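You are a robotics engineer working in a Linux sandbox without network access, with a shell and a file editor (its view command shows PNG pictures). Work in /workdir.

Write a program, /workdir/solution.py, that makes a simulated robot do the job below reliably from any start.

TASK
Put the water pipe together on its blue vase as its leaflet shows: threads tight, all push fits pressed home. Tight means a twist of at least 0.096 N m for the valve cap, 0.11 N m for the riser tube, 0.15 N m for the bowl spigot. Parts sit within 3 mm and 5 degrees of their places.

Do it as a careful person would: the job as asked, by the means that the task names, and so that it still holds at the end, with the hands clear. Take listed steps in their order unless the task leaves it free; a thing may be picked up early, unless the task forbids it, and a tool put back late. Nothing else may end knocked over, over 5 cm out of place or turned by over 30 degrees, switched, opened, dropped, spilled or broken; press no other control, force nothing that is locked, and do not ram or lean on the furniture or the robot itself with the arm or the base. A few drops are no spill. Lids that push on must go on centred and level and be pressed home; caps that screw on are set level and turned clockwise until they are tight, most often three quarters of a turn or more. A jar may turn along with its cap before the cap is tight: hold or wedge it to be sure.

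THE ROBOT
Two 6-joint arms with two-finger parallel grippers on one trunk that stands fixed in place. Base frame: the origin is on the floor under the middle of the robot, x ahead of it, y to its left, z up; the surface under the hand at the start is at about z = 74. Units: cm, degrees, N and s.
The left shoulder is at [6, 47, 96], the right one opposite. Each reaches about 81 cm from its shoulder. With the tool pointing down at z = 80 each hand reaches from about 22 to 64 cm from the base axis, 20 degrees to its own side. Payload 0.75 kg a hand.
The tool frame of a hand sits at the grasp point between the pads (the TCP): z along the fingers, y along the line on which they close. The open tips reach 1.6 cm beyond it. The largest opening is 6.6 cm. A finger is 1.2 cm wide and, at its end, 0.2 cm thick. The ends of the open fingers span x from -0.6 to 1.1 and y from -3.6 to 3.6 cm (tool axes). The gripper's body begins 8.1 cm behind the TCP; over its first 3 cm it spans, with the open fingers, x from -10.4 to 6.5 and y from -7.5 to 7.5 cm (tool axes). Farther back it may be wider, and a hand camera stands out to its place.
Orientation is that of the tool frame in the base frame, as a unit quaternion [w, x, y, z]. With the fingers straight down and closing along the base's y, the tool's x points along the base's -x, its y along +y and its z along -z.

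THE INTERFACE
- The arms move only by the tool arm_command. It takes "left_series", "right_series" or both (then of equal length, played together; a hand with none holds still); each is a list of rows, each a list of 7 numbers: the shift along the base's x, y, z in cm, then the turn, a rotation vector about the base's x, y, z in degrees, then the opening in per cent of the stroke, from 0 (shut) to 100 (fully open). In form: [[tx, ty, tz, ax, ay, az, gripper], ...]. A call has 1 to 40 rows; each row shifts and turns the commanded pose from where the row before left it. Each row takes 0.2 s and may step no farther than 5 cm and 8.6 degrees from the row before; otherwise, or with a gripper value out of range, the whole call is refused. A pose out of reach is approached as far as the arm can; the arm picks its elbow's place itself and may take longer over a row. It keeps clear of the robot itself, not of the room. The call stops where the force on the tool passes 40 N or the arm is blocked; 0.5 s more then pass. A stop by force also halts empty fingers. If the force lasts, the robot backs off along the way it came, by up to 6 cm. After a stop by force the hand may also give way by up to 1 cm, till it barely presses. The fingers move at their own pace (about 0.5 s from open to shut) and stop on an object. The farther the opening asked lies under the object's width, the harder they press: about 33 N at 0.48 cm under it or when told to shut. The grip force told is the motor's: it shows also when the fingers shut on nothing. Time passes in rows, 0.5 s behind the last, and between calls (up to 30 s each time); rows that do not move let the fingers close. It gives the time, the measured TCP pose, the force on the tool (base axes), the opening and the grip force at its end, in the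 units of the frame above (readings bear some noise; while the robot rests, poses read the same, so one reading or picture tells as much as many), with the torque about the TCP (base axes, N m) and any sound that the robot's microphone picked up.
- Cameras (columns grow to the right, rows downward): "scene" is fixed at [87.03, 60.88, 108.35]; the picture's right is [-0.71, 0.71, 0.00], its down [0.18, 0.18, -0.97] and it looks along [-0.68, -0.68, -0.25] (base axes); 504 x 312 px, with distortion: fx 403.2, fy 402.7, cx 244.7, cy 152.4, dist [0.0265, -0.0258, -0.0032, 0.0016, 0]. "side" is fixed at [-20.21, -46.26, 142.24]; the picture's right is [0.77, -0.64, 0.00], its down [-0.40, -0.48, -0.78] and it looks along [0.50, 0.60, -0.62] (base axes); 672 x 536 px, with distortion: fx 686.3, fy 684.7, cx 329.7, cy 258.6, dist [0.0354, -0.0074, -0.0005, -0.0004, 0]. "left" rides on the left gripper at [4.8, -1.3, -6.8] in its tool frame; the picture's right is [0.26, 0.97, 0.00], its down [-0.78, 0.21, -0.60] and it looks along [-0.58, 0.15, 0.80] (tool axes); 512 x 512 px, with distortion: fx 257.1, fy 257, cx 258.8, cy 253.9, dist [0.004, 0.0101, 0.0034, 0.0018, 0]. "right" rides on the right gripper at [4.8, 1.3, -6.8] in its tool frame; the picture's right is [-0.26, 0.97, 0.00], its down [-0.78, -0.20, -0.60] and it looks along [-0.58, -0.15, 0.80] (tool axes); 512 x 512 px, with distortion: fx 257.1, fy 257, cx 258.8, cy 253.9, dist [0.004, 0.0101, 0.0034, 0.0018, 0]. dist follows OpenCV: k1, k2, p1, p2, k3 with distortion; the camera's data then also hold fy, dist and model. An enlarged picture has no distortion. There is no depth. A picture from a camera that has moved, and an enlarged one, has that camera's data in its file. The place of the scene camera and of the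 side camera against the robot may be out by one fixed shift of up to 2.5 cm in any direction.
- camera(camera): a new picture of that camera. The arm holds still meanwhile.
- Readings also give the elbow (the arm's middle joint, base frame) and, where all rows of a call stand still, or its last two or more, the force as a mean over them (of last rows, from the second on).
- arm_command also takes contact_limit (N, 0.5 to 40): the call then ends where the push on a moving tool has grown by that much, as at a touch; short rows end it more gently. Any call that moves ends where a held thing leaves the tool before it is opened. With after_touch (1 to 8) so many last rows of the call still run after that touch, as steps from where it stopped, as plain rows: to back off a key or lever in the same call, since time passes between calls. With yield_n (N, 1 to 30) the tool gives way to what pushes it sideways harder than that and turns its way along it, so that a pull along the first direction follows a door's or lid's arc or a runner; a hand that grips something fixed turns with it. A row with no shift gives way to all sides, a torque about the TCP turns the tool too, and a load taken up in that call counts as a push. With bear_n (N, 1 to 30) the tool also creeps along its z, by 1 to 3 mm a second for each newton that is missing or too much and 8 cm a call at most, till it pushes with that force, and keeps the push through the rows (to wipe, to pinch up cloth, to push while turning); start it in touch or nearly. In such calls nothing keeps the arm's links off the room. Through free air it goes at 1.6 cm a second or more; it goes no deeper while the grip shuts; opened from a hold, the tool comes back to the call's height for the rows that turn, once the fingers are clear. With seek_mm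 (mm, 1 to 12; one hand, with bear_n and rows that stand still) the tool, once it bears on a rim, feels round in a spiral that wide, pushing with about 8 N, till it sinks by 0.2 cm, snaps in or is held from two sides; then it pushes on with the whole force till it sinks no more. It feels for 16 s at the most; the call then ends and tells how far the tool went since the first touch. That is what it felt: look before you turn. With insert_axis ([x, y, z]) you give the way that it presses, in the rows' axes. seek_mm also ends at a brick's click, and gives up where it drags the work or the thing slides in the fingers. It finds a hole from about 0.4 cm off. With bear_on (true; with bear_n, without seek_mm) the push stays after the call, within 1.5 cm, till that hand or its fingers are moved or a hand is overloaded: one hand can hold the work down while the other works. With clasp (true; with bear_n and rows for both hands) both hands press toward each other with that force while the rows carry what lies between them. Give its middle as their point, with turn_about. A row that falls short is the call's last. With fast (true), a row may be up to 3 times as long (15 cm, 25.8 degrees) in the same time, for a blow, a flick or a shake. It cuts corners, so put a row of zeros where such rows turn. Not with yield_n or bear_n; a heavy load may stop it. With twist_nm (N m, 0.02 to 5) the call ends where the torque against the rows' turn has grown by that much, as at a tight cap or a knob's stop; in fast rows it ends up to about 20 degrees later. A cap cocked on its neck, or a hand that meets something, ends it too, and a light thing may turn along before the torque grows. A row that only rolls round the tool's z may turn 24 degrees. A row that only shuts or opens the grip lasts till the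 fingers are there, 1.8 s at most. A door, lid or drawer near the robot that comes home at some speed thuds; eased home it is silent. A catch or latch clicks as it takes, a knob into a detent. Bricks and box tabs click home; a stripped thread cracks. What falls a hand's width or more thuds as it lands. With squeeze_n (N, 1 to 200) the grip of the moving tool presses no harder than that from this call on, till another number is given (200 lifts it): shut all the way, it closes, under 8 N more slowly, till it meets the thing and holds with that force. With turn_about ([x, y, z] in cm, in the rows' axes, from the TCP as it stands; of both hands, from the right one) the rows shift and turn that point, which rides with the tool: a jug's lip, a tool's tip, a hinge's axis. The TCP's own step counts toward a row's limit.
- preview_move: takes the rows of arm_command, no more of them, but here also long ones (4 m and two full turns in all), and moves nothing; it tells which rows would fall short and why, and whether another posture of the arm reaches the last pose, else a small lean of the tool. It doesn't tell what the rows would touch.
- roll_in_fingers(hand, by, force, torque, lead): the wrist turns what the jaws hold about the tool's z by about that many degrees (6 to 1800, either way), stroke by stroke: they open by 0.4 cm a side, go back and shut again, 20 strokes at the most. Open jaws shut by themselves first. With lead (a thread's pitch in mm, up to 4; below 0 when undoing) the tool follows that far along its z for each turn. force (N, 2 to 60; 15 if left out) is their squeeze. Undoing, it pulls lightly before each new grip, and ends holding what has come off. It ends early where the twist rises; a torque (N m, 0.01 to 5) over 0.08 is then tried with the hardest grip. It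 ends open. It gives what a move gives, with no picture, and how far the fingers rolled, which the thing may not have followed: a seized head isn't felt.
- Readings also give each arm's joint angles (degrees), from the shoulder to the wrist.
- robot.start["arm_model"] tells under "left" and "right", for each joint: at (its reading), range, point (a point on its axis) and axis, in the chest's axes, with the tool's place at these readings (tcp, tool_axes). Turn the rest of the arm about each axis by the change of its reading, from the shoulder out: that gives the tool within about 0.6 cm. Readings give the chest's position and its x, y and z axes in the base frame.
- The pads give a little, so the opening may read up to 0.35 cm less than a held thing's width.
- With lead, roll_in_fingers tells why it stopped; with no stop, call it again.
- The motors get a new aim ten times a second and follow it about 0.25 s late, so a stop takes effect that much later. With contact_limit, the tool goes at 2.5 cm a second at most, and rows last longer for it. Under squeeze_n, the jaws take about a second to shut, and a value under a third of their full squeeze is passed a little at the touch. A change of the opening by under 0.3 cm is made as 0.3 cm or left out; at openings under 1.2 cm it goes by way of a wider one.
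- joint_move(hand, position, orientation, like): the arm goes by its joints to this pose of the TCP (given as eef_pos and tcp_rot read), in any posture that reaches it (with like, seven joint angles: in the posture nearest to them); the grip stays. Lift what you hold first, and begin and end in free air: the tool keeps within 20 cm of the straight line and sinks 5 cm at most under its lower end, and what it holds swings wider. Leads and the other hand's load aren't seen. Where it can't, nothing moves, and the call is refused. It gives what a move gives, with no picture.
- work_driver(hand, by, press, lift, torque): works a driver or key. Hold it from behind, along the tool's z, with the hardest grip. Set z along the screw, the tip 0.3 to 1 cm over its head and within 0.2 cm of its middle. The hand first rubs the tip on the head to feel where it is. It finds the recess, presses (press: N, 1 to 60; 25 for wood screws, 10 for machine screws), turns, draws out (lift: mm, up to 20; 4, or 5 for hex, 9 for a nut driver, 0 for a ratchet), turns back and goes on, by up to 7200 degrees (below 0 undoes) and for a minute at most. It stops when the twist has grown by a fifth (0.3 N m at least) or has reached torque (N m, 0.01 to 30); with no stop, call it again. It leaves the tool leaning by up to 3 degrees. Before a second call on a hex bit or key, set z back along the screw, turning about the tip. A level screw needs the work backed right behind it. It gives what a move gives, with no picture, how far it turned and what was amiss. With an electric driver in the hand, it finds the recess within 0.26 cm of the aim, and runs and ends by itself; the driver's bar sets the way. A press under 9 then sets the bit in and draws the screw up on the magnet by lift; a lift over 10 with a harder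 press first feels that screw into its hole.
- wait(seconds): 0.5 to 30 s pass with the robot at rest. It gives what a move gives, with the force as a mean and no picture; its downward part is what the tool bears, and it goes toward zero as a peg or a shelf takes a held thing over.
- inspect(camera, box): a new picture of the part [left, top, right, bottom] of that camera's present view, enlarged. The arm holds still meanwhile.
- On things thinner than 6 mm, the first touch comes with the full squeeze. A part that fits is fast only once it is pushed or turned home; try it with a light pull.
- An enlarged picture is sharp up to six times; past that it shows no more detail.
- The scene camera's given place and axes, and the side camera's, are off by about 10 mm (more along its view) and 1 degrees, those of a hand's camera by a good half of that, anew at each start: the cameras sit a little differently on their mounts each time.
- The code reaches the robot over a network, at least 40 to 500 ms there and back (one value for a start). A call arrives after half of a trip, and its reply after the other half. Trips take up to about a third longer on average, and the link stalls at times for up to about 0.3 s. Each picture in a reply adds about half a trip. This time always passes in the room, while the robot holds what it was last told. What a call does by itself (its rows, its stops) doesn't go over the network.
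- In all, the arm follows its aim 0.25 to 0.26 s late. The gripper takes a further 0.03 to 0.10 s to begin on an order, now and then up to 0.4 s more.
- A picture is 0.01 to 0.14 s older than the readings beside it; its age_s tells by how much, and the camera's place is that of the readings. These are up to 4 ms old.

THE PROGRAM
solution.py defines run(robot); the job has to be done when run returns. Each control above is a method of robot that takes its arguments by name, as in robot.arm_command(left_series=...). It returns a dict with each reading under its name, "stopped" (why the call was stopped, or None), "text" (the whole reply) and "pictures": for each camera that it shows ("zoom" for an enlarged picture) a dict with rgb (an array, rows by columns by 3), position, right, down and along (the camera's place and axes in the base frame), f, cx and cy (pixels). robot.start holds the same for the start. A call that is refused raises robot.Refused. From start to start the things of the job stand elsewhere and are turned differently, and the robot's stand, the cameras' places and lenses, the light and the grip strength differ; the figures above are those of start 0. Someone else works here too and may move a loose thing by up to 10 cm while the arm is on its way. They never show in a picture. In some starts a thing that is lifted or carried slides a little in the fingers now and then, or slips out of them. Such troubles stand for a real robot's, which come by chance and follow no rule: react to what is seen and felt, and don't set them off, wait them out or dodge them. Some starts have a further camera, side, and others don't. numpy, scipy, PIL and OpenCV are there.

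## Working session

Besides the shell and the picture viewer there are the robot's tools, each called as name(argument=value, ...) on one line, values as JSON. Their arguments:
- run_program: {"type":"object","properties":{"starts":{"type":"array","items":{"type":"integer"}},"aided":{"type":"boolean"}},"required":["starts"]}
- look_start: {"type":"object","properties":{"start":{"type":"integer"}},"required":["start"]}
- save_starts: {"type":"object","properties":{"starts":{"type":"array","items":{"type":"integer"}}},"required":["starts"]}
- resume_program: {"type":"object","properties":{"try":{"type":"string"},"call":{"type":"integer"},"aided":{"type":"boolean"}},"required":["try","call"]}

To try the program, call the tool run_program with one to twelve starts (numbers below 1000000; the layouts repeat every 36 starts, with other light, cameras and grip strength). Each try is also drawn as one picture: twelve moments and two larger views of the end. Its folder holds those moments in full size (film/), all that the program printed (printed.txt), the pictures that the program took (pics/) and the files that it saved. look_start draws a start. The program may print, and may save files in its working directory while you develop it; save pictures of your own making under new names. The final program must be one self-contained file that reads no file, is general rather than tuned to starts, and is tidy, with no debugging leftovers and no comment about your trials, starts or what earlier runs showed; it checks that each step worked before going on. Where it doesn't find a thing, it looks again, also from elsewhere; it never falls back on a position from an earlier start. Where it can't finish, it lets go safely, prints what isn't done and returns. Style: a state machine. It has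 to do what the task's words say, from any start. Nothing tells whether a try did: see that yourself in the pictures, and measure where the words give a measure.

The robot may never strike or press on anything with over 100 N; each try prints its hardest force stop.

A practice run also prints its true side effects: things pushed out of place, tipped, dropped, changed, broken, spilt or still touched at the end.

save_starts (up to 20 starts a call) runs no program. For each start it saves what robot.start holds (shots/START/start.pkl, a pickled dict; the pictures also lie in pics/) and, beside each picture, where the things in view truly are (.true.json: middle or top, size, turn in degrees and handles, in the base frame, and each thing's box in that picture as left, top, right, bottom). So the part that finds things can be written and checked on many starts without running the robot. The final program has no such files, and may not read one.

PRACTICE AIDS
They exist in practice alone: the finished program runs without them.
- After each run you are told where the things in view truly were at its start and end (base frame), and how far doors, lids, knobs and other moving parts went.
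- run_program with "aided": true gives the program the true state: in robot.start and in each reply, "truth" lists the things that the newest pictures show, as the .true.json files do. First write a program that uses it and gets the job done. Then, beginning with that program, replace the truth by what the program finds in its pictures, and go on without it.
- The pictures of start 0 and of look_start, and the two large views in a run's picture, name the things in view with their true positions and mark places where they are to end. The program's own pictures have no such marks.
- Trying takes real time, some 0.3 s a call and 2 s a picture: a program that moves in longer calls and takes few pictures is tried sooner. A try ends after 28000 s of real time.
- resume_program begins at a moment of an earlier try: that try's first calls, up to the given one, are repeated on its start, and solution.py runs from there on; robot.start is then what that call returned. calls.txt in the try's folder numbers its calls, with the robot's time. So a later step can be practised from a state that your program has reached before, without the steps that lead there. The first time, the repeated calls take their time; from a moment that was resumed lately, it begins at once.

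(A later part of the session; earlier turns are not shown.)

```bash
cd /workdir/dev; cat src/h_plan.py
```

```text
# ---------------------------------------------------------------- the leaflet's steps, and ways to hold the parts

class Step:
    """A part's seat on the part under it, how far above the seat the two meet, and how it is made fast.

    The fingertips can press on the part at a (height, opening), and a push fit then snaps home.
    A thread is turned by a pinch at a (height, width) and needs a torque (N m).
    """

    def __init__(self, name, onto, seat, entry, offset=0.0, stem=0.0, press=None, snaps=False, torque=None, pinch=None):
        self.name, self.onto, self.entry, self.mouth = name, onto, entry, entry + stem
        self.press, self.snaps, self.torque, self.pinch = press, snaps, torque, pinch
        self.seat = Pose(p=(offset, 0, seat))


STEPS = [
    Step("white seal", "vase", 8.9, 1.6, press=(2.5, 4.3), snaps=True),
    Step("hub", "white seal", -6.0, 1.82, stem=6.68, press=(10.6, 3.8), snaps=True),
    Step("ball", "hub", 10.7, 1.22, -PORT),
    Step("black seal", "hub", 11.11, 1.0, PORT, press=(1.8, 1.6), snaps=True),
    Step("valve cap", "hub", 10.77, 1.15, -PORT, torque=0.096, pinch=(0.6, 2.58)),
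    Step("hose spigot", "black seal", 0.5, 1.3, press=(4.1, 0.0), snaps=True),
    Step("riser", "hub", 10.78, 0.67, press=(1.5, 1.7), torque=0.11, pinch=(0.45, 2.79)),
    Step("collar", "riser", 1.5, 6.9, press=(2.6, 1.5)),
    Step("bead", "riser", 4.1, 4.3, press=(3.0, 1.55)),
    Step("dish", "riser", 7.1, 1.3, press=(0.26, 1.6)),
    Step("bowl spigot", "riser", 7.5, 0.9, press=(1.3, 2.05), torque=0.15, pinch=(0.45, 2.7)),
    Step("orange seal", "bowl spigot", 1.3, 1.5, press=(0.79, 2.6), snaps=True),
    Step("head", "orange seal", 0.79, 1.21, press=(5.2, 4.75), snaps=True),
    Step("lid", "head", 4.5, 0.7, press=(1.6, 2.5)),
]
HUB, OFF_AXIS = STEPS[1], STEPS[2:6]

# Places to pinch: the point (x, z) on the part, its width there, the slope of the wall (degrees), and how far
# a soft part is squashed to hold it. A cone can only be pinched at its foot (z = 0), with the fingertips on the table.
HOLDS = {
    "vase": [(0, 9.4, 5.27)],
    "white seal": [(2.18, 2.15, 0.95), (1.91, 0.4, 0.43)],
    "hub": [(PORT, 11.55, 2.3), (-PORT, 11.5, 1.78), (4.6, 9.7, 2.4), (-4.6, 9.7, 2.4), (0, 9.8, 5.19), (0, 7.55, 3.38)],
    "ball": [(0, 0.8, 1.2)],
    "black seal": [(0, 1.6, 2.3, 0, 0.16), (0, 0.3, 1.62, 0, 0.16)],
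    "valve cap": [(0, 1.4, 2.58), (0, 0.5, 2.58)],
    "hose spigot": [(0, 3.35, 1.34), (0, 1.7, 1.88)],
    "riser": [(0, 3.0, 1.0), (0, 6.6, 1.0), (0, 1.0, 2.79), (0, 0.45, 2.79)],
    "collar": [(0, 0, 3.57)],
    "bead": [(0, 1.7, 3.8)],
    "dish": [(5.5, 1.05, 0.25, 33)],
    "bowl spigot": [(0, 2.2, 1.58), (0, 0.7, 2.7)],
    "orange seal": [(0, 1.6, 2.35, 0, 0.2), (0, 0.4, 3.19, 0, 0.2)],
    "head": [(0, 4.55, 5.37), (0, 0.9, 3.57)],
    "lid": [(0, 2.8, 1.77), (0, 0.8, 5.6)],
}
AMPLE, SCANT = 1.5, 0.9
SPINS = [Pose(rot(EZ * spin)) for spin in range(0, 360, 15)]
# The far corners (x, y toward the middle, z) of the boxes that the robot keeps clear round its trunk and a shoulder.
TRUNK = np.array([[17.7, 99.0, 85.3], [15.0, -33.0, 92.0]])
CLUTTER = 5.0  # How high other things on the bench are taken to be.
PARK = np.array([10.0, -25.0, 105.0, 0.0, 100.0, 0.0])


def on_tiptoe(R, z):
    """The tool's pose with these axes in which the lowest edge of the fingertips is at this height on a part's axis."""
    return Pose(R, z * EZ - R @ [PINCH[0] - np.clip(1.4 * R[2, 0], -0.35, 0.35), 0, TIP])


class Grip:
    """The tool's pose in a part's frame, the part's width there, and the openings that let it in and hold it."""

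    rank, low = 0.0, False

    def __init__(self, pose, width, play, closing=0.0):
        self.pose, self.width, self.opening, self.closing = pose, width, min(width + play, Arm.STROKE), closing

    def holds(self, width):
        """Whether fingers that came to rest this far apart have the part as planned."""
        return abs(width - (self.closing or self.width - 0.15)) < 0.5 if self.width else width > 0.3

    @classmethod
    def on(cls, R, play, x, z, width, slope=0, squash=None):
        R = rot(EY * slope) @ R
        grip = cls(Pose(R, [x, 0, z] - R @ PINCH), width, play, width - squash if squash else 0.0)
        if z == 0:
            grip.pose, grip.low = on_tiptoe(R, 0.13 + 0.2 * abs(R[2, 0])), True
        return grip

    def at(self, pose):
        return Grip(pose @ self.pose, self.width, self.opening - self.width)

    def gap(self, body):
        """The least gap to the part's own points as the hand comes in and the fingers begin to close."""
        stages = [(back, hand_balls(self.opening)) for back in (0, 0.7, 1.5, 3)] + [(0, hand_balls(self.width + 0.7))]
        return min((body.query(backed(self.pose, back) @ balls[:, :3])[0] - balls[:, 3]).min() for back, balls in stages)


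@functools.lru_cache(None)
def grips(name, play):
    """The grips on a part, each ranked by its place and by the play that the open fingers leave."""
    body, found = cKDTree(SHAPES[name].surface(0.15)[0]), []
    for rank, hold in enumerate(HOLDS[name]):
        spins = range(0, 360, 30) if name == "hub" else (90, -90) if hold[0] else (0,)
        for spin, tilt in itertools.product(spins, range(-168, 181, 12 if play == AMPLE else 6)):
            grip = Grip.on(tool_axes(spin, tilt), play, *hold)
            if grip.gap(body) > 0.21:
                grip.rank = rank * (0.3 if name == "hub" else 1.5) + 5 * (AMPLE - play)
                found.append(grip)
    return found


def bite(points, normals, tool):
    """How surely (1 at best) the pads would hold a surface if they closed at about this pose, and how far apart."""
    (x, y, z), facing = (tool.inv @ points).T, normals @ tool.R[:, 1]
    squares, widths = [], []
    for aside, deeper in ((0, 0), (0.3, 0), (-0.3, 0), (0, 0.25), (0, -0.25)):
        between = (abs(x - PINCH[0] - aside) < 0.45) & (abs(z - TIP + 0.55 - deeper) < 0.5) & (abs(y) < Arm.STROKE / 2)
        if between.sum() < 6:
            return 0.0, 0.0
        low, high = y[between].min(), y[between].max()
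        squares.append(min(facing[between & (y > high - 0.1)].max(), -facing[between & (y < low + 0.1)].min()))
        widths.append(high - low)
    return min(squares) - np.ptp(widths) / 3, widths[0]


def alike(name, pose, every):
    """The poses that are the same to a thing as this one; for one that stands, at every so many degrees."""
    if not SHAPES[name].round:
        return [pose]
    plain = Pose(rot(EZ * heading(pose.axis)) @ rot(EY * angle(pose.axis, EZ)), pose.p)
    if abs(pose.axis[2]) > 0.7:
        return [plain @ Pose(rot(EZ * spin)) for spin in range(0, 360, every)]
    return [plain @ Pose(rot(EZ * (side + spin))) for side in (0, 180) for spin in (-45, -36, *range(-30, 31, 5), 36, 45)]


def backed(tool, distance):
    return tool.shifted(-distance * tool.axis)


# ---------------------------------------------------------------- planning postures and routes

@functools.lru_cache(60)
def hand_balls(width):
    """Balls (x, y, z, radius) that cover the hand at this opening."""
    half = [(x, width / 2 + 0.08 + 0.27 * h, TIP - h, 0.08 + 0.17 * h) for h in (0.1, 0.6, 1.2, 2.0, 3.0, 4.2)
            for x in np.linspace(-0.1 - 0.25 * h, 0.76 + 0.08 * h, 3)]
    half += [(x, width / 2 + 1.5, z, 1.15) for x in (-1.7, 0, 1.7) for z in (-4.4, -6.2)]
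    half += [(x, y, -8.5, 2.0) for x in (-1.1, 1.1) for y in (1.2, 3.7, 6.2)]
    half += [(4.9, 1.1, -7.5, 2.3), (-4.3, 1.0, -9.3, 1.7), (-5.5, 0.5, -12, 3.2), (-8.2, 0.5, -12, 3.2)]
    return np.vstack([half, np.multiply(half, [1, -1, 1, 1]), [(0, 0, z, 4.0) for z in (-12.5, -16, -19.5)]])


def arm_balls(tool, q, balls):
    """The middles and radii of the balls round the hand and the forearm, for a stack of postures."""
    R, tcp, elbow, wrist, _ = tool.model.chain(q)
    forearm = elbow[:, None] + (wrist - elbow)[:, None] * np.linspace(0.2, 0.9, 7)[:, None]
    middles = np.concatenate([balls[:, :3] @ R.transpose(0, 2, 1) + tcp[:, None], forearm], 1)
    return tool.base.local @ middles, np.r_[balls[:, 3], np.full(7, 3.8)]


def cloud(name, pose):
    shape = SHAPES[name]
    return pose @ shape.surface(0.4 if shape.radius < 15 else 1.2)[0]


class Space:
    """The room that an arm has among the things and the furniture."""

    def __init__(self, world, arm, floor, reserved, unless):
        self.world, self.arm, self.tool, self.floor = world, arm, arm.tool, floor
        things = [thing for thing in world.things.values() if thing.known or thing.base.name == "vase" and thing.sightings]
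        points = [cloud(thing.name, thing.pose) for thing in things if thing not in (*unless, arm.held)]
        self.tree = cKDTree(np.vstack([*points, *reserved, np.zeros((1, 3))]), balanced_tree=False)
        self.clutter = world.chart.away(world.chart.clutter())

    def balls(self):
        """The balls round the hand as it is now, and round what it holds."""
        hand = hand_balls(round(max(self.arm.width, self.arm.opening), 1))
        if not self.arm.held:
            return hand
        load = self.arm.held.local @ self.arm.held.shape.surface(1.0)[0]
        return np.vstack([hand, np.c_[load, np.full(len(load), 0.2)]])

    def gaps(self, q, balls):
        """For each posture, the least gap between the arm and the room."""
        points, radii = arm_balls(self.tool, q, balls)
        z = points[..., 2]
        things = np.minimum(self.tree.query(points, distance_upper_bound=6.5)[0], 6.5)
        as_read = arm_balls(self.tool, q - self.tool.errors[0], balls)[0]
        trunk = norm(np.maximum((self.tool.base.local.inv @ as_read)[:, :, None] * [1, self.tool.model.side, 1] - TRUNK, 0),
                     axis=-1).min(-1)
        clutter = np.hypot(self.world.chart.read(self.clutter, points), np.maximum(z - TABLE - CLUTTER, 0))
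        floor = z - self.floor - radii
        return np.min([things - radii, trunk - radii, floor + 0.5, 4 * floor - 0.3, np.maximum(clutter - radii, 0.25)], (0, 2))

    def apart(self, q, balls):
        """For each posture, the least gap to the other arm, where it is and where it is about to be."""
        other = self.arm.other
        theirs, sizes = arm_balls(other.tool, np.array([other.tool.q, *other.claims]), hand_balls(round(other.width)))
        points, radii = arm_balls(self.tool, q, balls)
        distance, nearest = cKDTree(theirs.reshape(-1, 3)).query(points, 3)
        return (distance - sizes[nearest % len(sizes)] - radii[:, None]).min((1, 2))

    def strain(self, q, room):
        """What a posture costs for being near a joint's limit, a straight wrist or a straight arm."""
        cost = 10 / (abs(room) + 1.5) + 4 * np.exp(-(q[:, 4] / 14) ** 2) + (q[:, 3] / 80) ** 2 + (q[:, 5] / 160) ** 4
        straight = 10 * np.exp((math.degrees(self.tool.model.crank) + 10 - q[:, 2]) / 14)
        return np.where(room > 0, cost + straight, np.inf)

    def rate(self, tools, opening, rise, shut=None):
        """What it costs to work at each of these tool poses, to back away from it and to rise from it."""
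        balls = hand_balls(round(opening, 1))
        if shut:
            closed = hand_balls(round(shut, 1))
            balls = np.vstack([balls, closed[abs(closed[:, 2] + 3) < 2]])
        R, p = np.array([tool.R for tool in tools]), np.array([tool.p for tool in tools])
        there = self.tool.solve(R, p)
        solved = [there] + [self.tool.solve(R, p + shift, there[0]) for shift in (-2 * R[..., 2], -5 * R[..., 2], rise * EZ)]
        cost = np.max([self.strain(q, room) for q, room in solved], 0)
        for failed in self.arm.failures:
            cost += 4 * np.exp(-norm(p - failed.p, axis=1) / 3 - norm(R - failed.R, axis=(1, 2)) ** 2)
        gap = np.full(len(tools), 1.8)
        for q, _ in solved:
            some = np.isfinite(cost) & (gap > 0.08)
            gap[some] = np.minimum(gap[some], self.gaps(q[some], balls))
        return np.where(gap > 0.08, cost + 1.2 / np.maximum(gap, 0.08), np.inf)

    def route(self, goal, margin):
        """Postures that lead to the goal and, away from their ends, keep a margin to everything; or None."""
        start, balls, random = self.tool.q, self.balls(), np.random.default_rng(int(10 * margin))
        nodes = [start, goal]
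        for q in (start, goal):
            pose = self.tool.at(q)
            aside = random.uniform([-9, -9, 0], [9, 9, 22], (8 if margin > 1.9 else 24, 3))
            for shift in (4 * EZ, 9 * EZ, 15 * EZ, -6 * pose.axis, -12 * pose.axis, *aside):
                raised, room = self.tool.solve(pose.R, pose.p + shift, q)
                nodes += [raised] * int(room > 0)
        for share, back, bend in random.uniform([-0.2, 5, -10], [1.2, 50, 35], (30, 3)):
            between = start + (goal - start) * np.clip(share + random.normal(0, 0.2, 6), 0, 1)
            nodes.append(np.clip(between + [0, -back, bend, 0, (back - bend) / 2, 0], *(self.tool.model.limits + [6, -6]).T))
        nodes = np.array(nodes)
        nodes = nodes[np.r_[True, True, self.gaps(nodes[2:], balls) > 0]]
        ends = np.minimum(self.gaps(nodes[:2], balls), self.apart(nodes[:2], balls) - 1)
        tips = self.tool.model.chain(nodes[:2])[1]

        def clear(a, b):
            q = np.linspace(a, b, int(abs(b - a) @ [1.0, 1.0, 0.8, 0.3, 0.4, 0.2] / (margin + 0.5)) + 3)
            need = (ends - 0.25 + 0.07 * margin * norm(self.tool.model.chain(q)[1][:, None] - tips, axis=-1)).min(1)
            return (np.minimum(self.gaps(q, balls), self.apart(q, balls) - 1) >= np.minimum(need, margin)).all()

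        lengths = norm((nodes[:, None] - nodes) * [1, 1, 1, 0.6, 0.6, 0.4], axis=-1) + 6
        tried = set()
        while True:
            before = dijkstra(lengths, indices=0, return_predecessors=True)[1]
            if before[1] < 0:
                return None
            path = [1]
            while path[0]:
                path.insert(0, before[path[0]])
            for edge in set(zip(path, path[1:])) - tried:
                tried.add(edge)
                lengths[edge] *= clear(*nodes[list(edge)])
            if all(lengths[edge] for edge in zip(path, path[1:])):
                return nodes[path[1:]]

    def viewpoint(self, points, distances, slopes, worth):
        """The posture from which the camera best sees these points; worth(sight, distance) rates a line of sight."""
        target, gaze = points.mean(0), swing([-0.2, 0, 1], EZ)
        lines = list(itertools.product(range(0, 360, 15), slopes))
        R = np.array([tool_axes(azimuth, 90 - slope) for azimuth, slope in lines])
        line, roll, distance = np.array(list(itertools.product(range(len(lines)), range(5), distances))).T
        sight = R[line, :, 2]
        R = R[line] @ turns(2, np.radians(60.0 * (roll - 2))) @ gaze
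        eyes = target - sight * distance[:, None]
        q, room = self.tool.solve(R, eyes - R @ self.tool.mount.p)
        cost = 0.5 * self.strain(q, room - 2) + norm(q - self.tool.q, axis=1) / 150 - worth(sight, distance)
        other, balls = self.arm.other, self.balls()
        screens = [(shape, other.tool.pose) for shape in (HAND, *fingers(round(other.width, 2)))]
        screens += [(thing.shape, thing.pose) for thing in self.world.known()]

        @functools.lru_cache(None)
        def hidden_share(k):
            eye = Pose(p=eyes[line == k][0]).inv
            near = [(shape, eye @ pose) for shape, pose in screens if in_line(
                SHAPES["white seal"], eye @ Pose(p=target), shape, eye @ pose)]
            return hidden(eye @ points, near).mean()

        best = np.inf, None
        for i in np.argsort(cost):
            if cost[i] >= best[0] - 1.0:
                break
            total = cost[i] + 5 * hidden_share(line[i])
            if total < best[0] and self.apart(q[[i]], balls)[0] > 3 and self.gaps(q[[i]], balls)[0] > 2.2:
                best = total, q[i]
        return best[1]

    def ways(self, choice, poses, rise, balance=None):
        """For each grip of a choice that will do, the best of these poses of a part at which to take it or to let it go.

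        A heavy part pivots in the fingers if its point of balance lies far to the side of the line on which they close.
        """
        found, up = [], np.array([pose.R[2] for pose in poses])
        for grip in choice:
            lean = up @ grip.pose.R
            askew = abs(lean[:, 1]) - abs(grip.pose.R[2, 1])
            some = np.flatnonzero((lean[:, 2] < 0.25) & (askew < 0.75))
            if len(some):
                cost = self.rate([poses[i] @ grip.pose for i in some], grip.opening, rise, grip.width) + grip.rank / 2
                tilt = np.degrees(np.arccos(np.minimum(-lean[some, 2], 1)))
                cost += tilt / 30 + np.maximum(tilt - 66, 0) / 6 + 5 * abs(askew[some])
                if balance is not None:
                    cost += (up[some] @ cross(balance - grip.pose @ PINCH, grip.pose.R[:, 1]) / 2) ** 6
                found.append(Way(cost.min(), self.arm, grip, poses[some[cost.argmin()]]))
        return sorted((way for way in found if way.cost < np.inf), key=first)

    def nips(self, thing):
        """The ways to get any bit of a part between the fingertips, if only well enough to drag it; a cone is not squeezed."""
        spots = [(x, 0, z) for x, z, *_ in HOLDS[thing.name]] + [z * EZ for z in np.arange(0.7, thing.shape.height, 1.4)]
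        ahead, found = heading(thing.middle - self.tool.model.shoulder), []
        axes = [tool_axes(ahead + aside, tilt, roll) for aside in range(-56, 57, 8)
                for tilt in (0, 12, 24, *range(34, 63, 4)) for roll in range(-90, 91, 15)]
        for spot in np.maximum(thing.pose @ np.array(spots), [-np.inf, -np.inf, TABLE + 0.65]):
            tools = [Pose(R, spot - R @ (PINCH + 0.1 * EZ)) for R in axes]
            for opening in (2.8, 4.4, Arm.STROKE):
                costs = self.rate(tools, opening, 1.0)
                for i in np.argsort(costs)[:min(60, np.isfinite(costs).sum())]:
                    square, width = bite(*thing.shape.surface(0.15), thing.pose.inv @ tools[i])
                    grip = Grip(thing.pose.inv @ tools[i], 0.0, opening, width * (thing.name == "collar"))
                    if square > 0.4:
                        found.append(Way(costs[i] + 25 * (1 - square) + 4 * abs(tools[i].R[2, 1]), self.arm, grip, thing.pose))
        return found


Way = collections.namedtuple("Way", "cost arm grip pose")


class Errand:
    """An arm takes a part at one pose and brings it to another, where the other arm's errand may begin."""

    def __init__(self, thing, pick, put, onward=None):
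        self.thing, self.arm, self.grip, self.start, self.goal = thing, pick.arm, pick.grip, pick.pose, put.pose
        self.onward, self.cost = onward, pick.cost + put.cost + (onward.cost + 2 if onward else 0)


def hands_gap(one, other):
    """The room between two hands as they come to these grips and close, less an allowance that grows toward the wrists."""
    balls = [np.vstack([hand_balls(grip.width), hand_balls(grip.opening), hand_balls(grip.opening) - [0, 0, 2, 0]])
             for grip in (one, other)]
    sizes = [each[:, 3] + 0.08 * (TIP - each[:, 2]) for each in balls]
    return (cdist(one.pose @ balls[0][:, :3], other.pose @ balls[1][:, :3]) - sizes[0][:, None] - sizes[1]).min()


@functools.lru_cache(4000)
def spin_between(name, giver, taker):
    """The turn of a part about its axis that leaves most room between two hands with these grips, or None."""
    gap, spin = max(((hands_gap(giver, taker.at(spin)), spin) for spin in SPINS[::3 if SHAPES[name].round else 24]), key=first)
    return spin if gap > 0.25 else None


def meeting(thing, spaces, pick, put):
    """The errand in which one hand passes a part to the other in free air, or None."""
    spin = spin_between(thing.name, pick.grip, put.grip)
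    if spin is None:
        return None
    tools = {pick.arm: pick.grip.pose, put.arm: spin @ put.grip.pose}
    facing = swing(tools[pick.arm].axis - tools[put.arm].axis, put.arm.model.shoulder - pick.arm.model.shoulder)
    R = np.array([rot([pitch, 0, yaw]) @ rot(EY * roll) @ facing
                  for pitch, yaw, roll in itertools.product((-20, 0, 20), (-25, 0, 25), range(0, 360, 20))])
    spots = np.array(list(itertools.product((27, 35, 43), (-20, -10, 0, 10, 20), (TABLE + 12, TABLE + 20))), float)
    R, spots = np.tile(R, (len(spots), 1, 1)), np.repeat(spots, len(R), 0)
    p, cost, postures = spots - R @ thing.pivot, (spots[:, 2] - TABLE) / 12, {}
    for arm, tool in tools.items():
        postures[arm], room = arm.tool.solve(R @ tool.R, p + R @ tool.p)
        cost = cost + spaces[arm].strain(postures[arm], room - 6)
    for i in np.argsort(cost)[:min(60, (cost < 12).sum())]:
        poses = Pose(R[i], p[i]), Pose(R[i], p[i]) @ spin
        if spaces[pick.arm].tree.query(cloud(thing.name, poses[0]), distance_upper_bound=3)[0].min() > 3:
            give, take = (Way(spaces[way.arm].rate([pose @ way.grip.pose], way.grip.opening, 0)[0] / 2, way.arm, way.grip, pose)
                          for way, pose in zip((pick, put), poses))
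            if give.cost + take.cost < cost[i] / 2 + 1.5:
                return Errand(thing, pick, give, Errand(thing, take, put))
    return None
```

```bash
cd /workdir/dev; cat src/j_errands.py; cat src/f_arm.py
```

```text
# ---------------------------------------------------------------- choosing places and errands

HOVER = 0.3


def footprint(thing):
    return norm((thing.pose @ thing.shape.corners - thing.middle)[:, :2], axis=1).max()


def lift(thing):
    """How far a part has to rise before it is free; a raised one may stand in or round something."""
    raised = thing.middle[2] > TABLE + 5 and thing.name != "vase"
    return max([4.5] + [step.mouth + 2 for step in STEPS if raised and step.name == thing.name])


def lifted(arm, thing):
    """The tool's pose once it has lifted a thing; the vase is too heavy to be lifted straight up at arm's length."""
    inward = (arm.model.shoulder - arm.tool.pose.p) * [1, 1, 0]
    nearer = max(norm(inward) - 64, 0) * (thing.name == "vase")
    return arm.tool.pose.shifted((lift(thing) + min(nearer, 1.5)) * EZ + nearer * unit(inward))


def put_downs(name, grip):
    """The poses in which a part can be put down with a grip, those that leave it upright and the hand above it first."""
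    def slant(pose):
        return (pose @ grip.pose).axis[2] - 0.6 * pose.axis[2]

    return sorted((min((resting(name, rest @ Pose(rot(EZ * spin))) for spin in range(0, 360, 5)), key=slant)
                   for rest in rests(name)), key=slant)


class Planner(Crew):
    """Chooses the pipe's site, places to put parts down, and the hands and grips that take them there."""

    def __init__(self, robot):
        super().__init__(robot)
        self.site, self.bumps = None, []

    def loose(self):
        return [thing for thing in self.world.known() if not thing.parent and thing.name not in FIXTURES + ("vase",)]

    def distances(self, things):
        """For each square of the chart, the level distance to the nearest of these things."""
        points = np.vstack([cloud(thing.name, thing.pose) for thing in things] + [np.zeros((1, 3))])
        return cKDTree(np.unique(points[:, :2].round(1), axis=0)).query(self.chart.spots[..., :2])[0]

    def free_table(self):
        """For each square, how far the table round it is known to be free of all but the kit's own parts."""
        fixtures = self.distances([thing for thing in self.world.known() if thing.name in FIXTURES])
        bumps = [norm((self.chart.spots - bump)[..., :2], axis=-1) for bump in self.bumps]
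        return np.min([fixtures, self.chart.away(self.chart.clutter()) + 1, self.chart.inside + 3, *bumps], 0)

    def spans(self, spots):
        """The level distances of spots from the nearer shoulder and from the farther one."""
        return np.sort([norm((spots - arm.model.shoulder)[..., :2], axis=-1) for arm in self.arms], 0)

    def awkwardness(self, spots):
        """How badly the pipe would stand at these spots for one arm to work from above while the other watches."""
        near, far = self.spans(spots)
        cramped = np.maximum(38 - near, 0) + 0.8 * np.maximum(35 - spots[..., 0], 0)
        return 3 * np.maximum(near - 49.5, 0) + 0.4 * np.maximum(far - 68, 0) + cramped

    def best_site(self):
        vase = self.things["vase"]
        cost = self.awkwardness(self.chart.spots) + 0.05 * norm(self.chart.spots - vase.pose.p, axis=-1)
        cost += 10 * np.maximum(7.5 - self.free_table(), 0)
        for name, room in (("rack", 9), ("leaflet", 10)):
            cost += np.maximum(room - self.distances([self.things[name]] * self.things[name].known), 0)
        for thing in self.loose():
            distance = self.distances([thing])
            cost += (2.5 + 3 * (thing.name in ("hub", "dish"))) * (distance < 7.0) + 0.7 * (distance < 9)
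        return self.chart.spots[np.unravel_index(cost.argmin(), cost.shape)]

    @contextlib.contextmanager
    def foreseeing(self, thing):
        """Has the room count as taken that the pipe will fill and overhang by the time that a part is due."""
        stages = [stage for stage, step in enumerate(STEPS) if step.name == thing.name]
        columns = [peg(6.0, (0, 11 + 1.4 * stage)) if stage > 1 else SHAPES["vase"] for stage in stages]
        self.reserved = [self.site + column.surface(0.7)[0] for column in columns]
        yield
        self.reserved = []

    def sited(self):
        vase = self.things["vase"].pose
        return norm(self.site - vase.p) < 2 and angle(vase.axis, EZ) < 3

    def bumped(self):
        """Whether a thing has met something unseen on being put down at the site."""
        return any(norm((bump - self.site)[:2]) < 2 for bump in self.bumps)

    def on_site(self, thing):
        return not self.sited() and self.chart.read(self.distances([thing]), self.site[None])[0] < 6.9

    def hemmed(self, thing):
        """Whether a part will be hard to get at once the pipe stands on its site."""
        if norm(thing.middle - self.site) > 25 + thing.shape.radius or thing.name == "ball":
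            return False
        now = min(map(price, self.picks(thing, *self.loose())), default=np.inf)
        with self.foreseeing(thing):
            return min(map(price, self.picks(thing, self.things["vase"], *self.loose())), default=np.inf) > now + 6

    def holder(self, thing):
        return next((arm for arm in self.arms if arm.held is thing), None)

    def picks(self, thing, *unless):
        """The ways to take a part from where it is, or else the way in which it is held."""
        arm = self.holder(thing)
        if arm:
            return [Way(0.0, arm, Grip(thing.local.inv, arm.width, 1.1), thing.pose)]
        spaces, found = [self.space(arm, thing, *unless) for arm in self.arms], []
        for play, every in ((AMPLE, 15), (SCANT, 4)):
            if sum(way.cost < 10 for way in found) < 3:
                found += [way for space in spaces for way in space.ways(
                    grips(thing.name, play), alike(thing.name, thing.pose, every), lift(thing), BALANCE.get(thing.name))]
        return found

    def errand_to(self, thing, picks, goals, rise):
        """The best errand that brings a part to one of some poses, from which it can rise so far, or None."""
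        spaces = {arm: self.space(arm, thing) for arm in self.arms}
        errands, place = [], (goals, rise, BALANCE.get(thing.name))
        for arm in self.arms:
            own = {pick.grip: pick for pick in picks if pick.arm is arm}
            errands += [Errand(thing, own[put.grip], put) for put in spaces[arm].ways(own, *place)]
        best = min(errands, key=price, default=None)
        if not picks or thing.name == "vase" or best and best.cost < min(map(price, picks)) + 9:
            return best
        puts = [put for arm in {pick.arm.other for pick in picks} for put in spaces[arm].ways(grips(thing.name, AMPLE), *place)]
        pairs = sorted(((pick.cost + put.cost, pick, put) for pick in picks for put in puts if pick.arm is not put.arm), key=first)
        relays = (meeting(thing, spaces, pick, put) for cost, pick, put in pairs[:400] if not best or cost + 5 < best.cost)
        return min([*errands, *itertools.islice(filter(None, relays), 3)], key=price, default=None)

    def fitting(self, step):
        thing = self.things[step.name]
        with self.foreseeing(thing):
            picks = self.picks(thing)
        return self.errand_to(thing, picks or self.picks(thing), [self.seat(step) @ spin for spin in SPINS], step.mouth + 2)

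    def free_places(self, thing, shunned):
        """Spots with room for a part, away from the site and from some other spots, the handiest first."""
        shunned += (self.site,) * (thing.name != "vase")
        others = self.distances([other for other in self.loose() + [self.things["vase"]] if other is not thing])
        room = np.min([others, self.free_table(), *(norm(self.chart.spots - spot, axis=-1) - 8.5 for spot in shunned)], 0)
        near, far = self.spans(self.chart.spots)
        cost = 12 / np.clip(room - footprint(thing), 0.01, 4.0) + (np.maximum(near - 50, 0) / 4) ** 2
        cost += norm(self.chart.spots - thing.middle, axis=-1) / 15 + np.clip(far - 62, 0, 15) * (thing is self.newest)
        while cost.min() < 40:
            spot = self.chart.spots[np.unravel_index(cost.argmin(), cost.shape)]
            cost[norm(self.chart.spots - spot, axis=-1) < 4] = np.inf
            yield spot

    def clearing(self, thing, *shunned):
        """The errand that takes a part to a free place, or None."""
        picks = self.picks(thing)
        choice = put_downs(thing.name, min(picks, key=first).grip) if picks else []
        for rest in choice[:2 if thing.name in LONG or thing.parent else 1]:
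            for spot in itertools.islice(self.free_places(thing, shunned), 8):
                moved = rest.shifted((spot - rest @ thing.pivot) * [1, 1, 0] + HOVER * EZ)
                with self.foreseeing(thing):
                    errand = self.errand_to(thing, picks, [moved.turned(spin.R, spot) for spin in SPINS], 4.0)
                if errand:
                    return errand
        return None

    def dumping(self, arm):
        """The last way to get rid of a held thing: to lower it onto a free place as it hangs; or None."""
        thing, pick = arm.held, self.picks(arm.held)[0]
        attitudes = [Pose(tool_axes(0, tilt)) @ thing.local for tilt in (0, -20, 20, -40, 40)]
        for rest in sorted(attitudes, key=lambda rest: angle(rest.axis, resting(thing.name, rest).axis)):
            for spot, gap in itertools.product(itertools.islice(self.free_places(thing, ()), 12), (HOVER, 1.0, 2.0)):
                moved = rest.shifted([*(spot - rest @ thing.pivot)[:2], TABLE + gap - cloud(thing.name, rest)[:, 2].min()])
                for put in self.space(arm, thing).ways([pick.grip], [moved.turned(spin.R, spot) for spin in SPINS], 4.0):
                    return Errand(thing, pick, put)
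        return None

    def easing(self, thing):
        """The errand that brings a part to a handier place, or else takes away a neighbour that hems it in."""
        errand, count = self.clearing(thing, thing.middle), len(self.picks(thing))
        near = sorted(self.loose(), key=lambda other: norm(other.middle - thing.middle) - other.shape.radius)
        for other in [other for other in near if other.name not in (thing.name, "ball")][:3]:
            if not errand and len(self.picks(thing, other)) > 2 * count:
                errand = self.clearing(other, thing.middle, other.middle)
        return errand

    def tugging(self, thing):
        """The errand that drags a part over the table, nearer to an arm and away from the rack, or None."""
        body, others = cloud(thing.name, thing.pose)[::3], self.space(self.arms[0], thing).tree
        shade = np.maximum(12 - self.distances([self.things["rack"], self.things["vase"]]), 0)
        shade += 2 * np.maximum(self.spans(self.chart.spots)[0] - 62, 0) + 3 * np.maximum(1 - self.free_table(), 0)
        drags, errands = [], []
        for azimuth, length in itertools.product(range(0, 360, 15), (5, 9, 13)):
            shift = length * level(azimuth)
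            gaps = np.array([others.query(body + share * shift)[0].min() for share in np.linspace(0, 1, length + 1)])
            if gaps[1:].min() > min(gaps[0] - 0.1, 0.5):
                drags.append((self.chart.read(shade, body + shift).mean() + 2 / (gaps[2:].min() + 0.3) + length / 5, shift))
        for arm in self.arms * bool(drags):
            space = self.space(arm, thing)
            for nip in sorted(self.space(arm).nips(thing), key=first)[:20]:
                tools = [(nip.pose @ nip.grip.pose).shifted(share * shift + HOVER * EZ) for _, shift in drags for share in (0.3, 0.6, 1)]
                costs = space.rate(tools, 2.0, 1.0).reshape(-1, 3).max(1) / 2 + list(map(first, drags))
                if nip.grip.closing:
                    costs[[abs(unit(shift) @ tools[0].R[:, 1]) < 0.9 for _, shift in drags]] = np.inf
                errands.append(Errand(thing, nip, Way(costs.min(), arm, nip.grip, nip.pose.shifted(drags[costs.argmin()][1]))))
        return min((errand for errand in errands if errand.cost < np.inf), key=price, default=None)

    def over(self, step, z, opening, *unless, tilt=0):
        """For each arm, the tool's poses over a seat, in clockwise order, and what each of them costs."""
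        ways = [spin @ on_tiptoe(tool_axes(0, tilt), z) for spin in SPINS]
        for arm in self.arms:
            tools = [self.seat(step) @ way for way in ways]
            rolls = [arm.model.side * arm.tool.solve(tool.R, tool.p)[0][5] for tool in tools]
            order = [i for i in np.argsort(rolls) if abs(rolls[i]) < 168]
            space = self.space(arm, self.things[step.name], *unless)
            yield arm, [ways[i] for i in order], space.rate([tools[i].shifted(0.3 * EZ) for i in order], opening, 0.5)

    def skew(self):
        """How far the pipe has to turn clockwise for the farther arm to hold it by its hose port, clear of the trunk."""
        hub = self.things["hub"]
        toward = max((arm.model.shoulder - hub.middle for arm in self.arms), key=norm) + 10 * EX
        return wrap(heading(hub.pose.R[:, 0]) - heading(toward))

    def turning(self, step):
        """The best way for one hand to turn a part while the other holds the hub, as (cost, arc, hold)."""
        hub, (z, width), found = self.things["hub"], step.pinch, [(np.inf, None, None)]
        beside_ports = [grip for grip in grips("hub", AMPLE) + grips("hub", SCANT) if grip.width > 2.35 and grip.pose.axis[0] < -0.7]
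        for arm, ways, costs in self.over(step, z, width + SCANT):
            sweep = [Grip(self.seat(step) @ way, width, SCANT) for way in ways]
            for hold in self.space(arm.other, hub).ways(beside_ports, [hub.pose], 0.0) if costs.min() < np.inf else ():
                free = [cost < costs.min() + 4 and hands_gap(hold.grip.at(hub.pose), grip) > 0.25 for cost, grip in zip(costs, sweep)]
                found += [(costs[run].mean() + hold.cost / 2 + 40 / (len(ways[run]) - 1), ways[run], hold)
                          for run, in ndimage.find_objects(ndimage.label(free)[0]) if len(ways[run]) > 2]
        return min(found, key=first)


# ---------------------------------------------------------------- moving an arm

class Trouble(Exception):
    """A step did not work out; the message tells what was seen or felt."""


class Arm:
    """Drives one arm to true postures, allowing for the give (degrees per N m) and the drag in its joints."""

    STROKE = 6.6
    GIVE = np.array([0.3, 0.155, 0.17, 0.7, 0.35, 1.0])
    DRAG = np.array([0.27, 0.1, 0.08, 0.1, 0.1, 0.28])
    DRAG_UNDER_LOAD = np.array([0.0, 0.08, 0.08, 0.0, 0.0, 0.0])

    def __init__(self, robot, belief, sounds, hand):
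        self.robot, self.sounds, self.hand, self.other = robot, sounds, hand, None
        self.model = Kinematics(robot.start, hand)
        motors = self.read(robot.start)
        self.lens = View.of(robot.start["pictures"][hand])
        self.tool = Tool(belief, self.model, motors, self.model.forward(motors).inv @ self.lens.pose)
        self.sense, self.opening, self.held, self.steadies = np.zeros(6), self.STROKE, None, False
        self.claims, self.failures = [], []
        self.aim = self.lead(motors)

    @property
    def busy(self):
        return bool(self.held or self.steadies)

    def read(self, reply):
        self.width, self.force = reply[self.hand + "_width"], np.array(reply[self.hand + "_force"])
        self.torque = np.array(reply[self.hand + "_wrist_torque"])
        axes = Rotation.from_quat(np.roll(reply[self.hand + "_tcp_rot"], -1)).as_matrix()
        motors = np.array(reply[self.hand + "_joint angles"])[Kinematics.MOVING]
        return self.model.refined(motors, 0.03, Pose(axes, reply[self.hand + "_eef_pos"]), (0.02, 0.06))

    def listen(self, reply):
        self.sounds.update(re.findall("snap|pop", str(reply.get("heard"))))
        return reply

    def heed(self, reply):
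        for arm in (self, self.other):
            arm.tool.follow(arm.read(reply))
        self.listen(reply)
        for arm in (self, self.other):
            if arm.held and f"({arm.hand} hand): the held thing left" in str(reply["stopped"]):
                thing, arm.held = arm.held, None
                thing.put(thing.pose, variances(0.3, 3.0))
                thing.trust = 0.0
                raise Trouble(f"the {thing.name} slipped out of the {arm.hand} hand")
        return reply

    def picture(self, box=None):
        if box is None:
            view = View.of(self.listen(self.robot.camera(camera=self.hand))["pictures"][self.hand])
        else:
            view = View.of(self.listen(self.robot.inspect(camera=self.hand, box=box))["pictures"]["zoom"])
        self.tool.follow(self.model.refined(self.tool.motors, 0.2, view.pose @ self.tool.mount.inv, (0.01, 0.03)))
        return view

    def box_round(self, point, radius):
        """The square of the camera's picture that shows a ball in the room."""
        uv = self.lens.project(self.tool.camera.pose.inv @ point + radius * np.vstack([np.eye(3), -np.eye(3)]))
        half = int(np.clip(0.55 * np.ptp(uv, axis=0).max(), 43, self.lens.size.min() // 2))
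        u, v = np.clip(uv.mean(0), half, self.lens.size - half).astype(int).tolist()
        return [u - half, v - half, u + half, v + half]

    def lag(self, motors, push=0.0):
        """The aim that holds the motors at these angles while the tool pushes down (N), and the drag to either side."""
        borne = (WEIGHTS.get(self.held.name, 0.3) if self.held else 0.0) - push
        load = self.model.weights(motors) - 0.01 * np.degrees(borne * self.model.jacobian(motors)[2])
        return motors - self.GIVE * load, self.DRAG + self.DRAG_UNDER_LOAD * abs(load)

    def lead(self, motors, push=0.0):
        middle, drag = self.lag(motors, push)
        return middle + self.sense * drag

    def resync(self):
        self.aim = self.lead(self.tool.motors)

    def play(self, aims, pace):
        """Takes the aim through these motor angles, at up to pace cm a row."""
        rows, before = [], self.model.forward(self.aim)
        for aim in aims:
            rates = [self.model.jacobian(q) @ (aim - self.aim) for q in np.linspace(self.aim, aim, 5)]
            count = int(max(max(norm(rate[:3]) / pace, norm(rate[3:]) / min(7.8, 8 * pace)) for rate in rates)) + 1
            shares = np.r_[np.arange(0.5 if pace > 2 else 1, count), count] / count
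            for pose in map(self.model.forward, self.aim + shares[:, None] * (aim - self.aim)):
                rows.append([*difference(pose, before, np.zeros(3)).tolist(), 100 * self.opening / self.STROKE])
                before = pose
            self.aim = aim
        for start in range(0, len(rows), 40):
            reply = self.heed(self.robot.arm_command(**{self.hand + "_series": rows[start:start + 40]}))
            if reply["stopped"] or "can't take that pose" in reply["text"]:
                self.resync()
                return reply["stopped"]
        return None

    def move(self, postures, pace=4.0, free=True, push=0.0):
        """Goes through true postures: in free air, till it has swung out, or else perhaps held up by what it touches."""
        aims, motors = [], self.tool.motors
        middle, drag = self.lag(motors, push)
        self.sense = np.clip((self.aim - middle) / drag, -1, 1)
        for goal in map(self.tool.motors_for, postures):
            sense, most = self.sense, np.minimum(0.8 + 0.3 * abs(goal - motors), 1)
            self.sense = np.clip(sense + (goal - motors) / 0.1, np.minimum(-most, sense), np.maximum(most, sense))
            if abs(sense - self.sense)[:3].max() > 1:
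                aims.append(self.lead(motors, push))
            aims.append(self.lead(goal, push))
            motors = goal
        rest = 1 + int(1 + pace) if free else 1
        stopped = self.play(aims + aims[-1:] * rest, pace)
        if free:
            self.resync()
            if stopped:
                raise Trouble(f"the {self.hand} arm was stopped: {stopped}")
        return stopped

    def glide(self, pose, pace=1.0, free=True):
        """Takes the tool to a pose along a straight line."""
        here = self.tool.pose
        shares = np.linspace(0, 1, int(norm(pose.p - here.p) / 2.5) + 2)[1:]
        solved = [self.tool.solve(step.R, step.p, self.tool.q) for step in (here.toward(pose, s) for s in shares)]
        if min(room for _, room in solved) < -4:
            raise Trouble(f"a place is beyond the reach of the {self.hand} arm")
        return self.move([q for q, _ in solved], pace, free)

    def reach(self, pose, within, point=PINCH, pace=1.0):
        """Glides to a pose and corrects, until a point of the tool is within so many cm of its place."""
        miss = pose @ point - self.tool.pose @ point
        for attempt in range(6):
            if norm(miss * [1, 1, 0.6]) < within * (1 + attempt / 8):
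                break
            askew = norm(rotvec(pose.R @ self.tool.pose.R.T)) > 1.0
            self.glide(pose if askew or norm(miss) > 1.0 else self.tool.pose.shifted(miss), pace)
            before, miss = miss, pose @ point - self.tool.pose @ point
            if attempt and norm(miss) > 0.2 + 1.5 * within and norm(miss - before) < 0.08:
                raise Trouble(f"the {self.hand} hand met something on its way")

    def lean(self, pose, force):
        """Pushes straight down with about this force (N) on what holds the tool up at a pose."""
        here, below = (self.tool.motors_for(self.tool.solve(pose.R, pose.p - depth * EZ, self.tool.q)[0]) for depth in (0, 1))
        self.sense = np.clip(3 * (below - here), -1, 1) * min(force / 5, 1)
        return self.play([self.lead(here, force)] * 3, 0.5)

    def set_fingers(self, opening):
        self.opening = float(np.clip(opening, 0.0, self.STROKE))
        self.play([self.aim], 1.0)

    def spread(self):
        """Has empty fingers open during the next move, which clears the camera's view."""
        if not self.held:
            self.opening = self.STROKE
```

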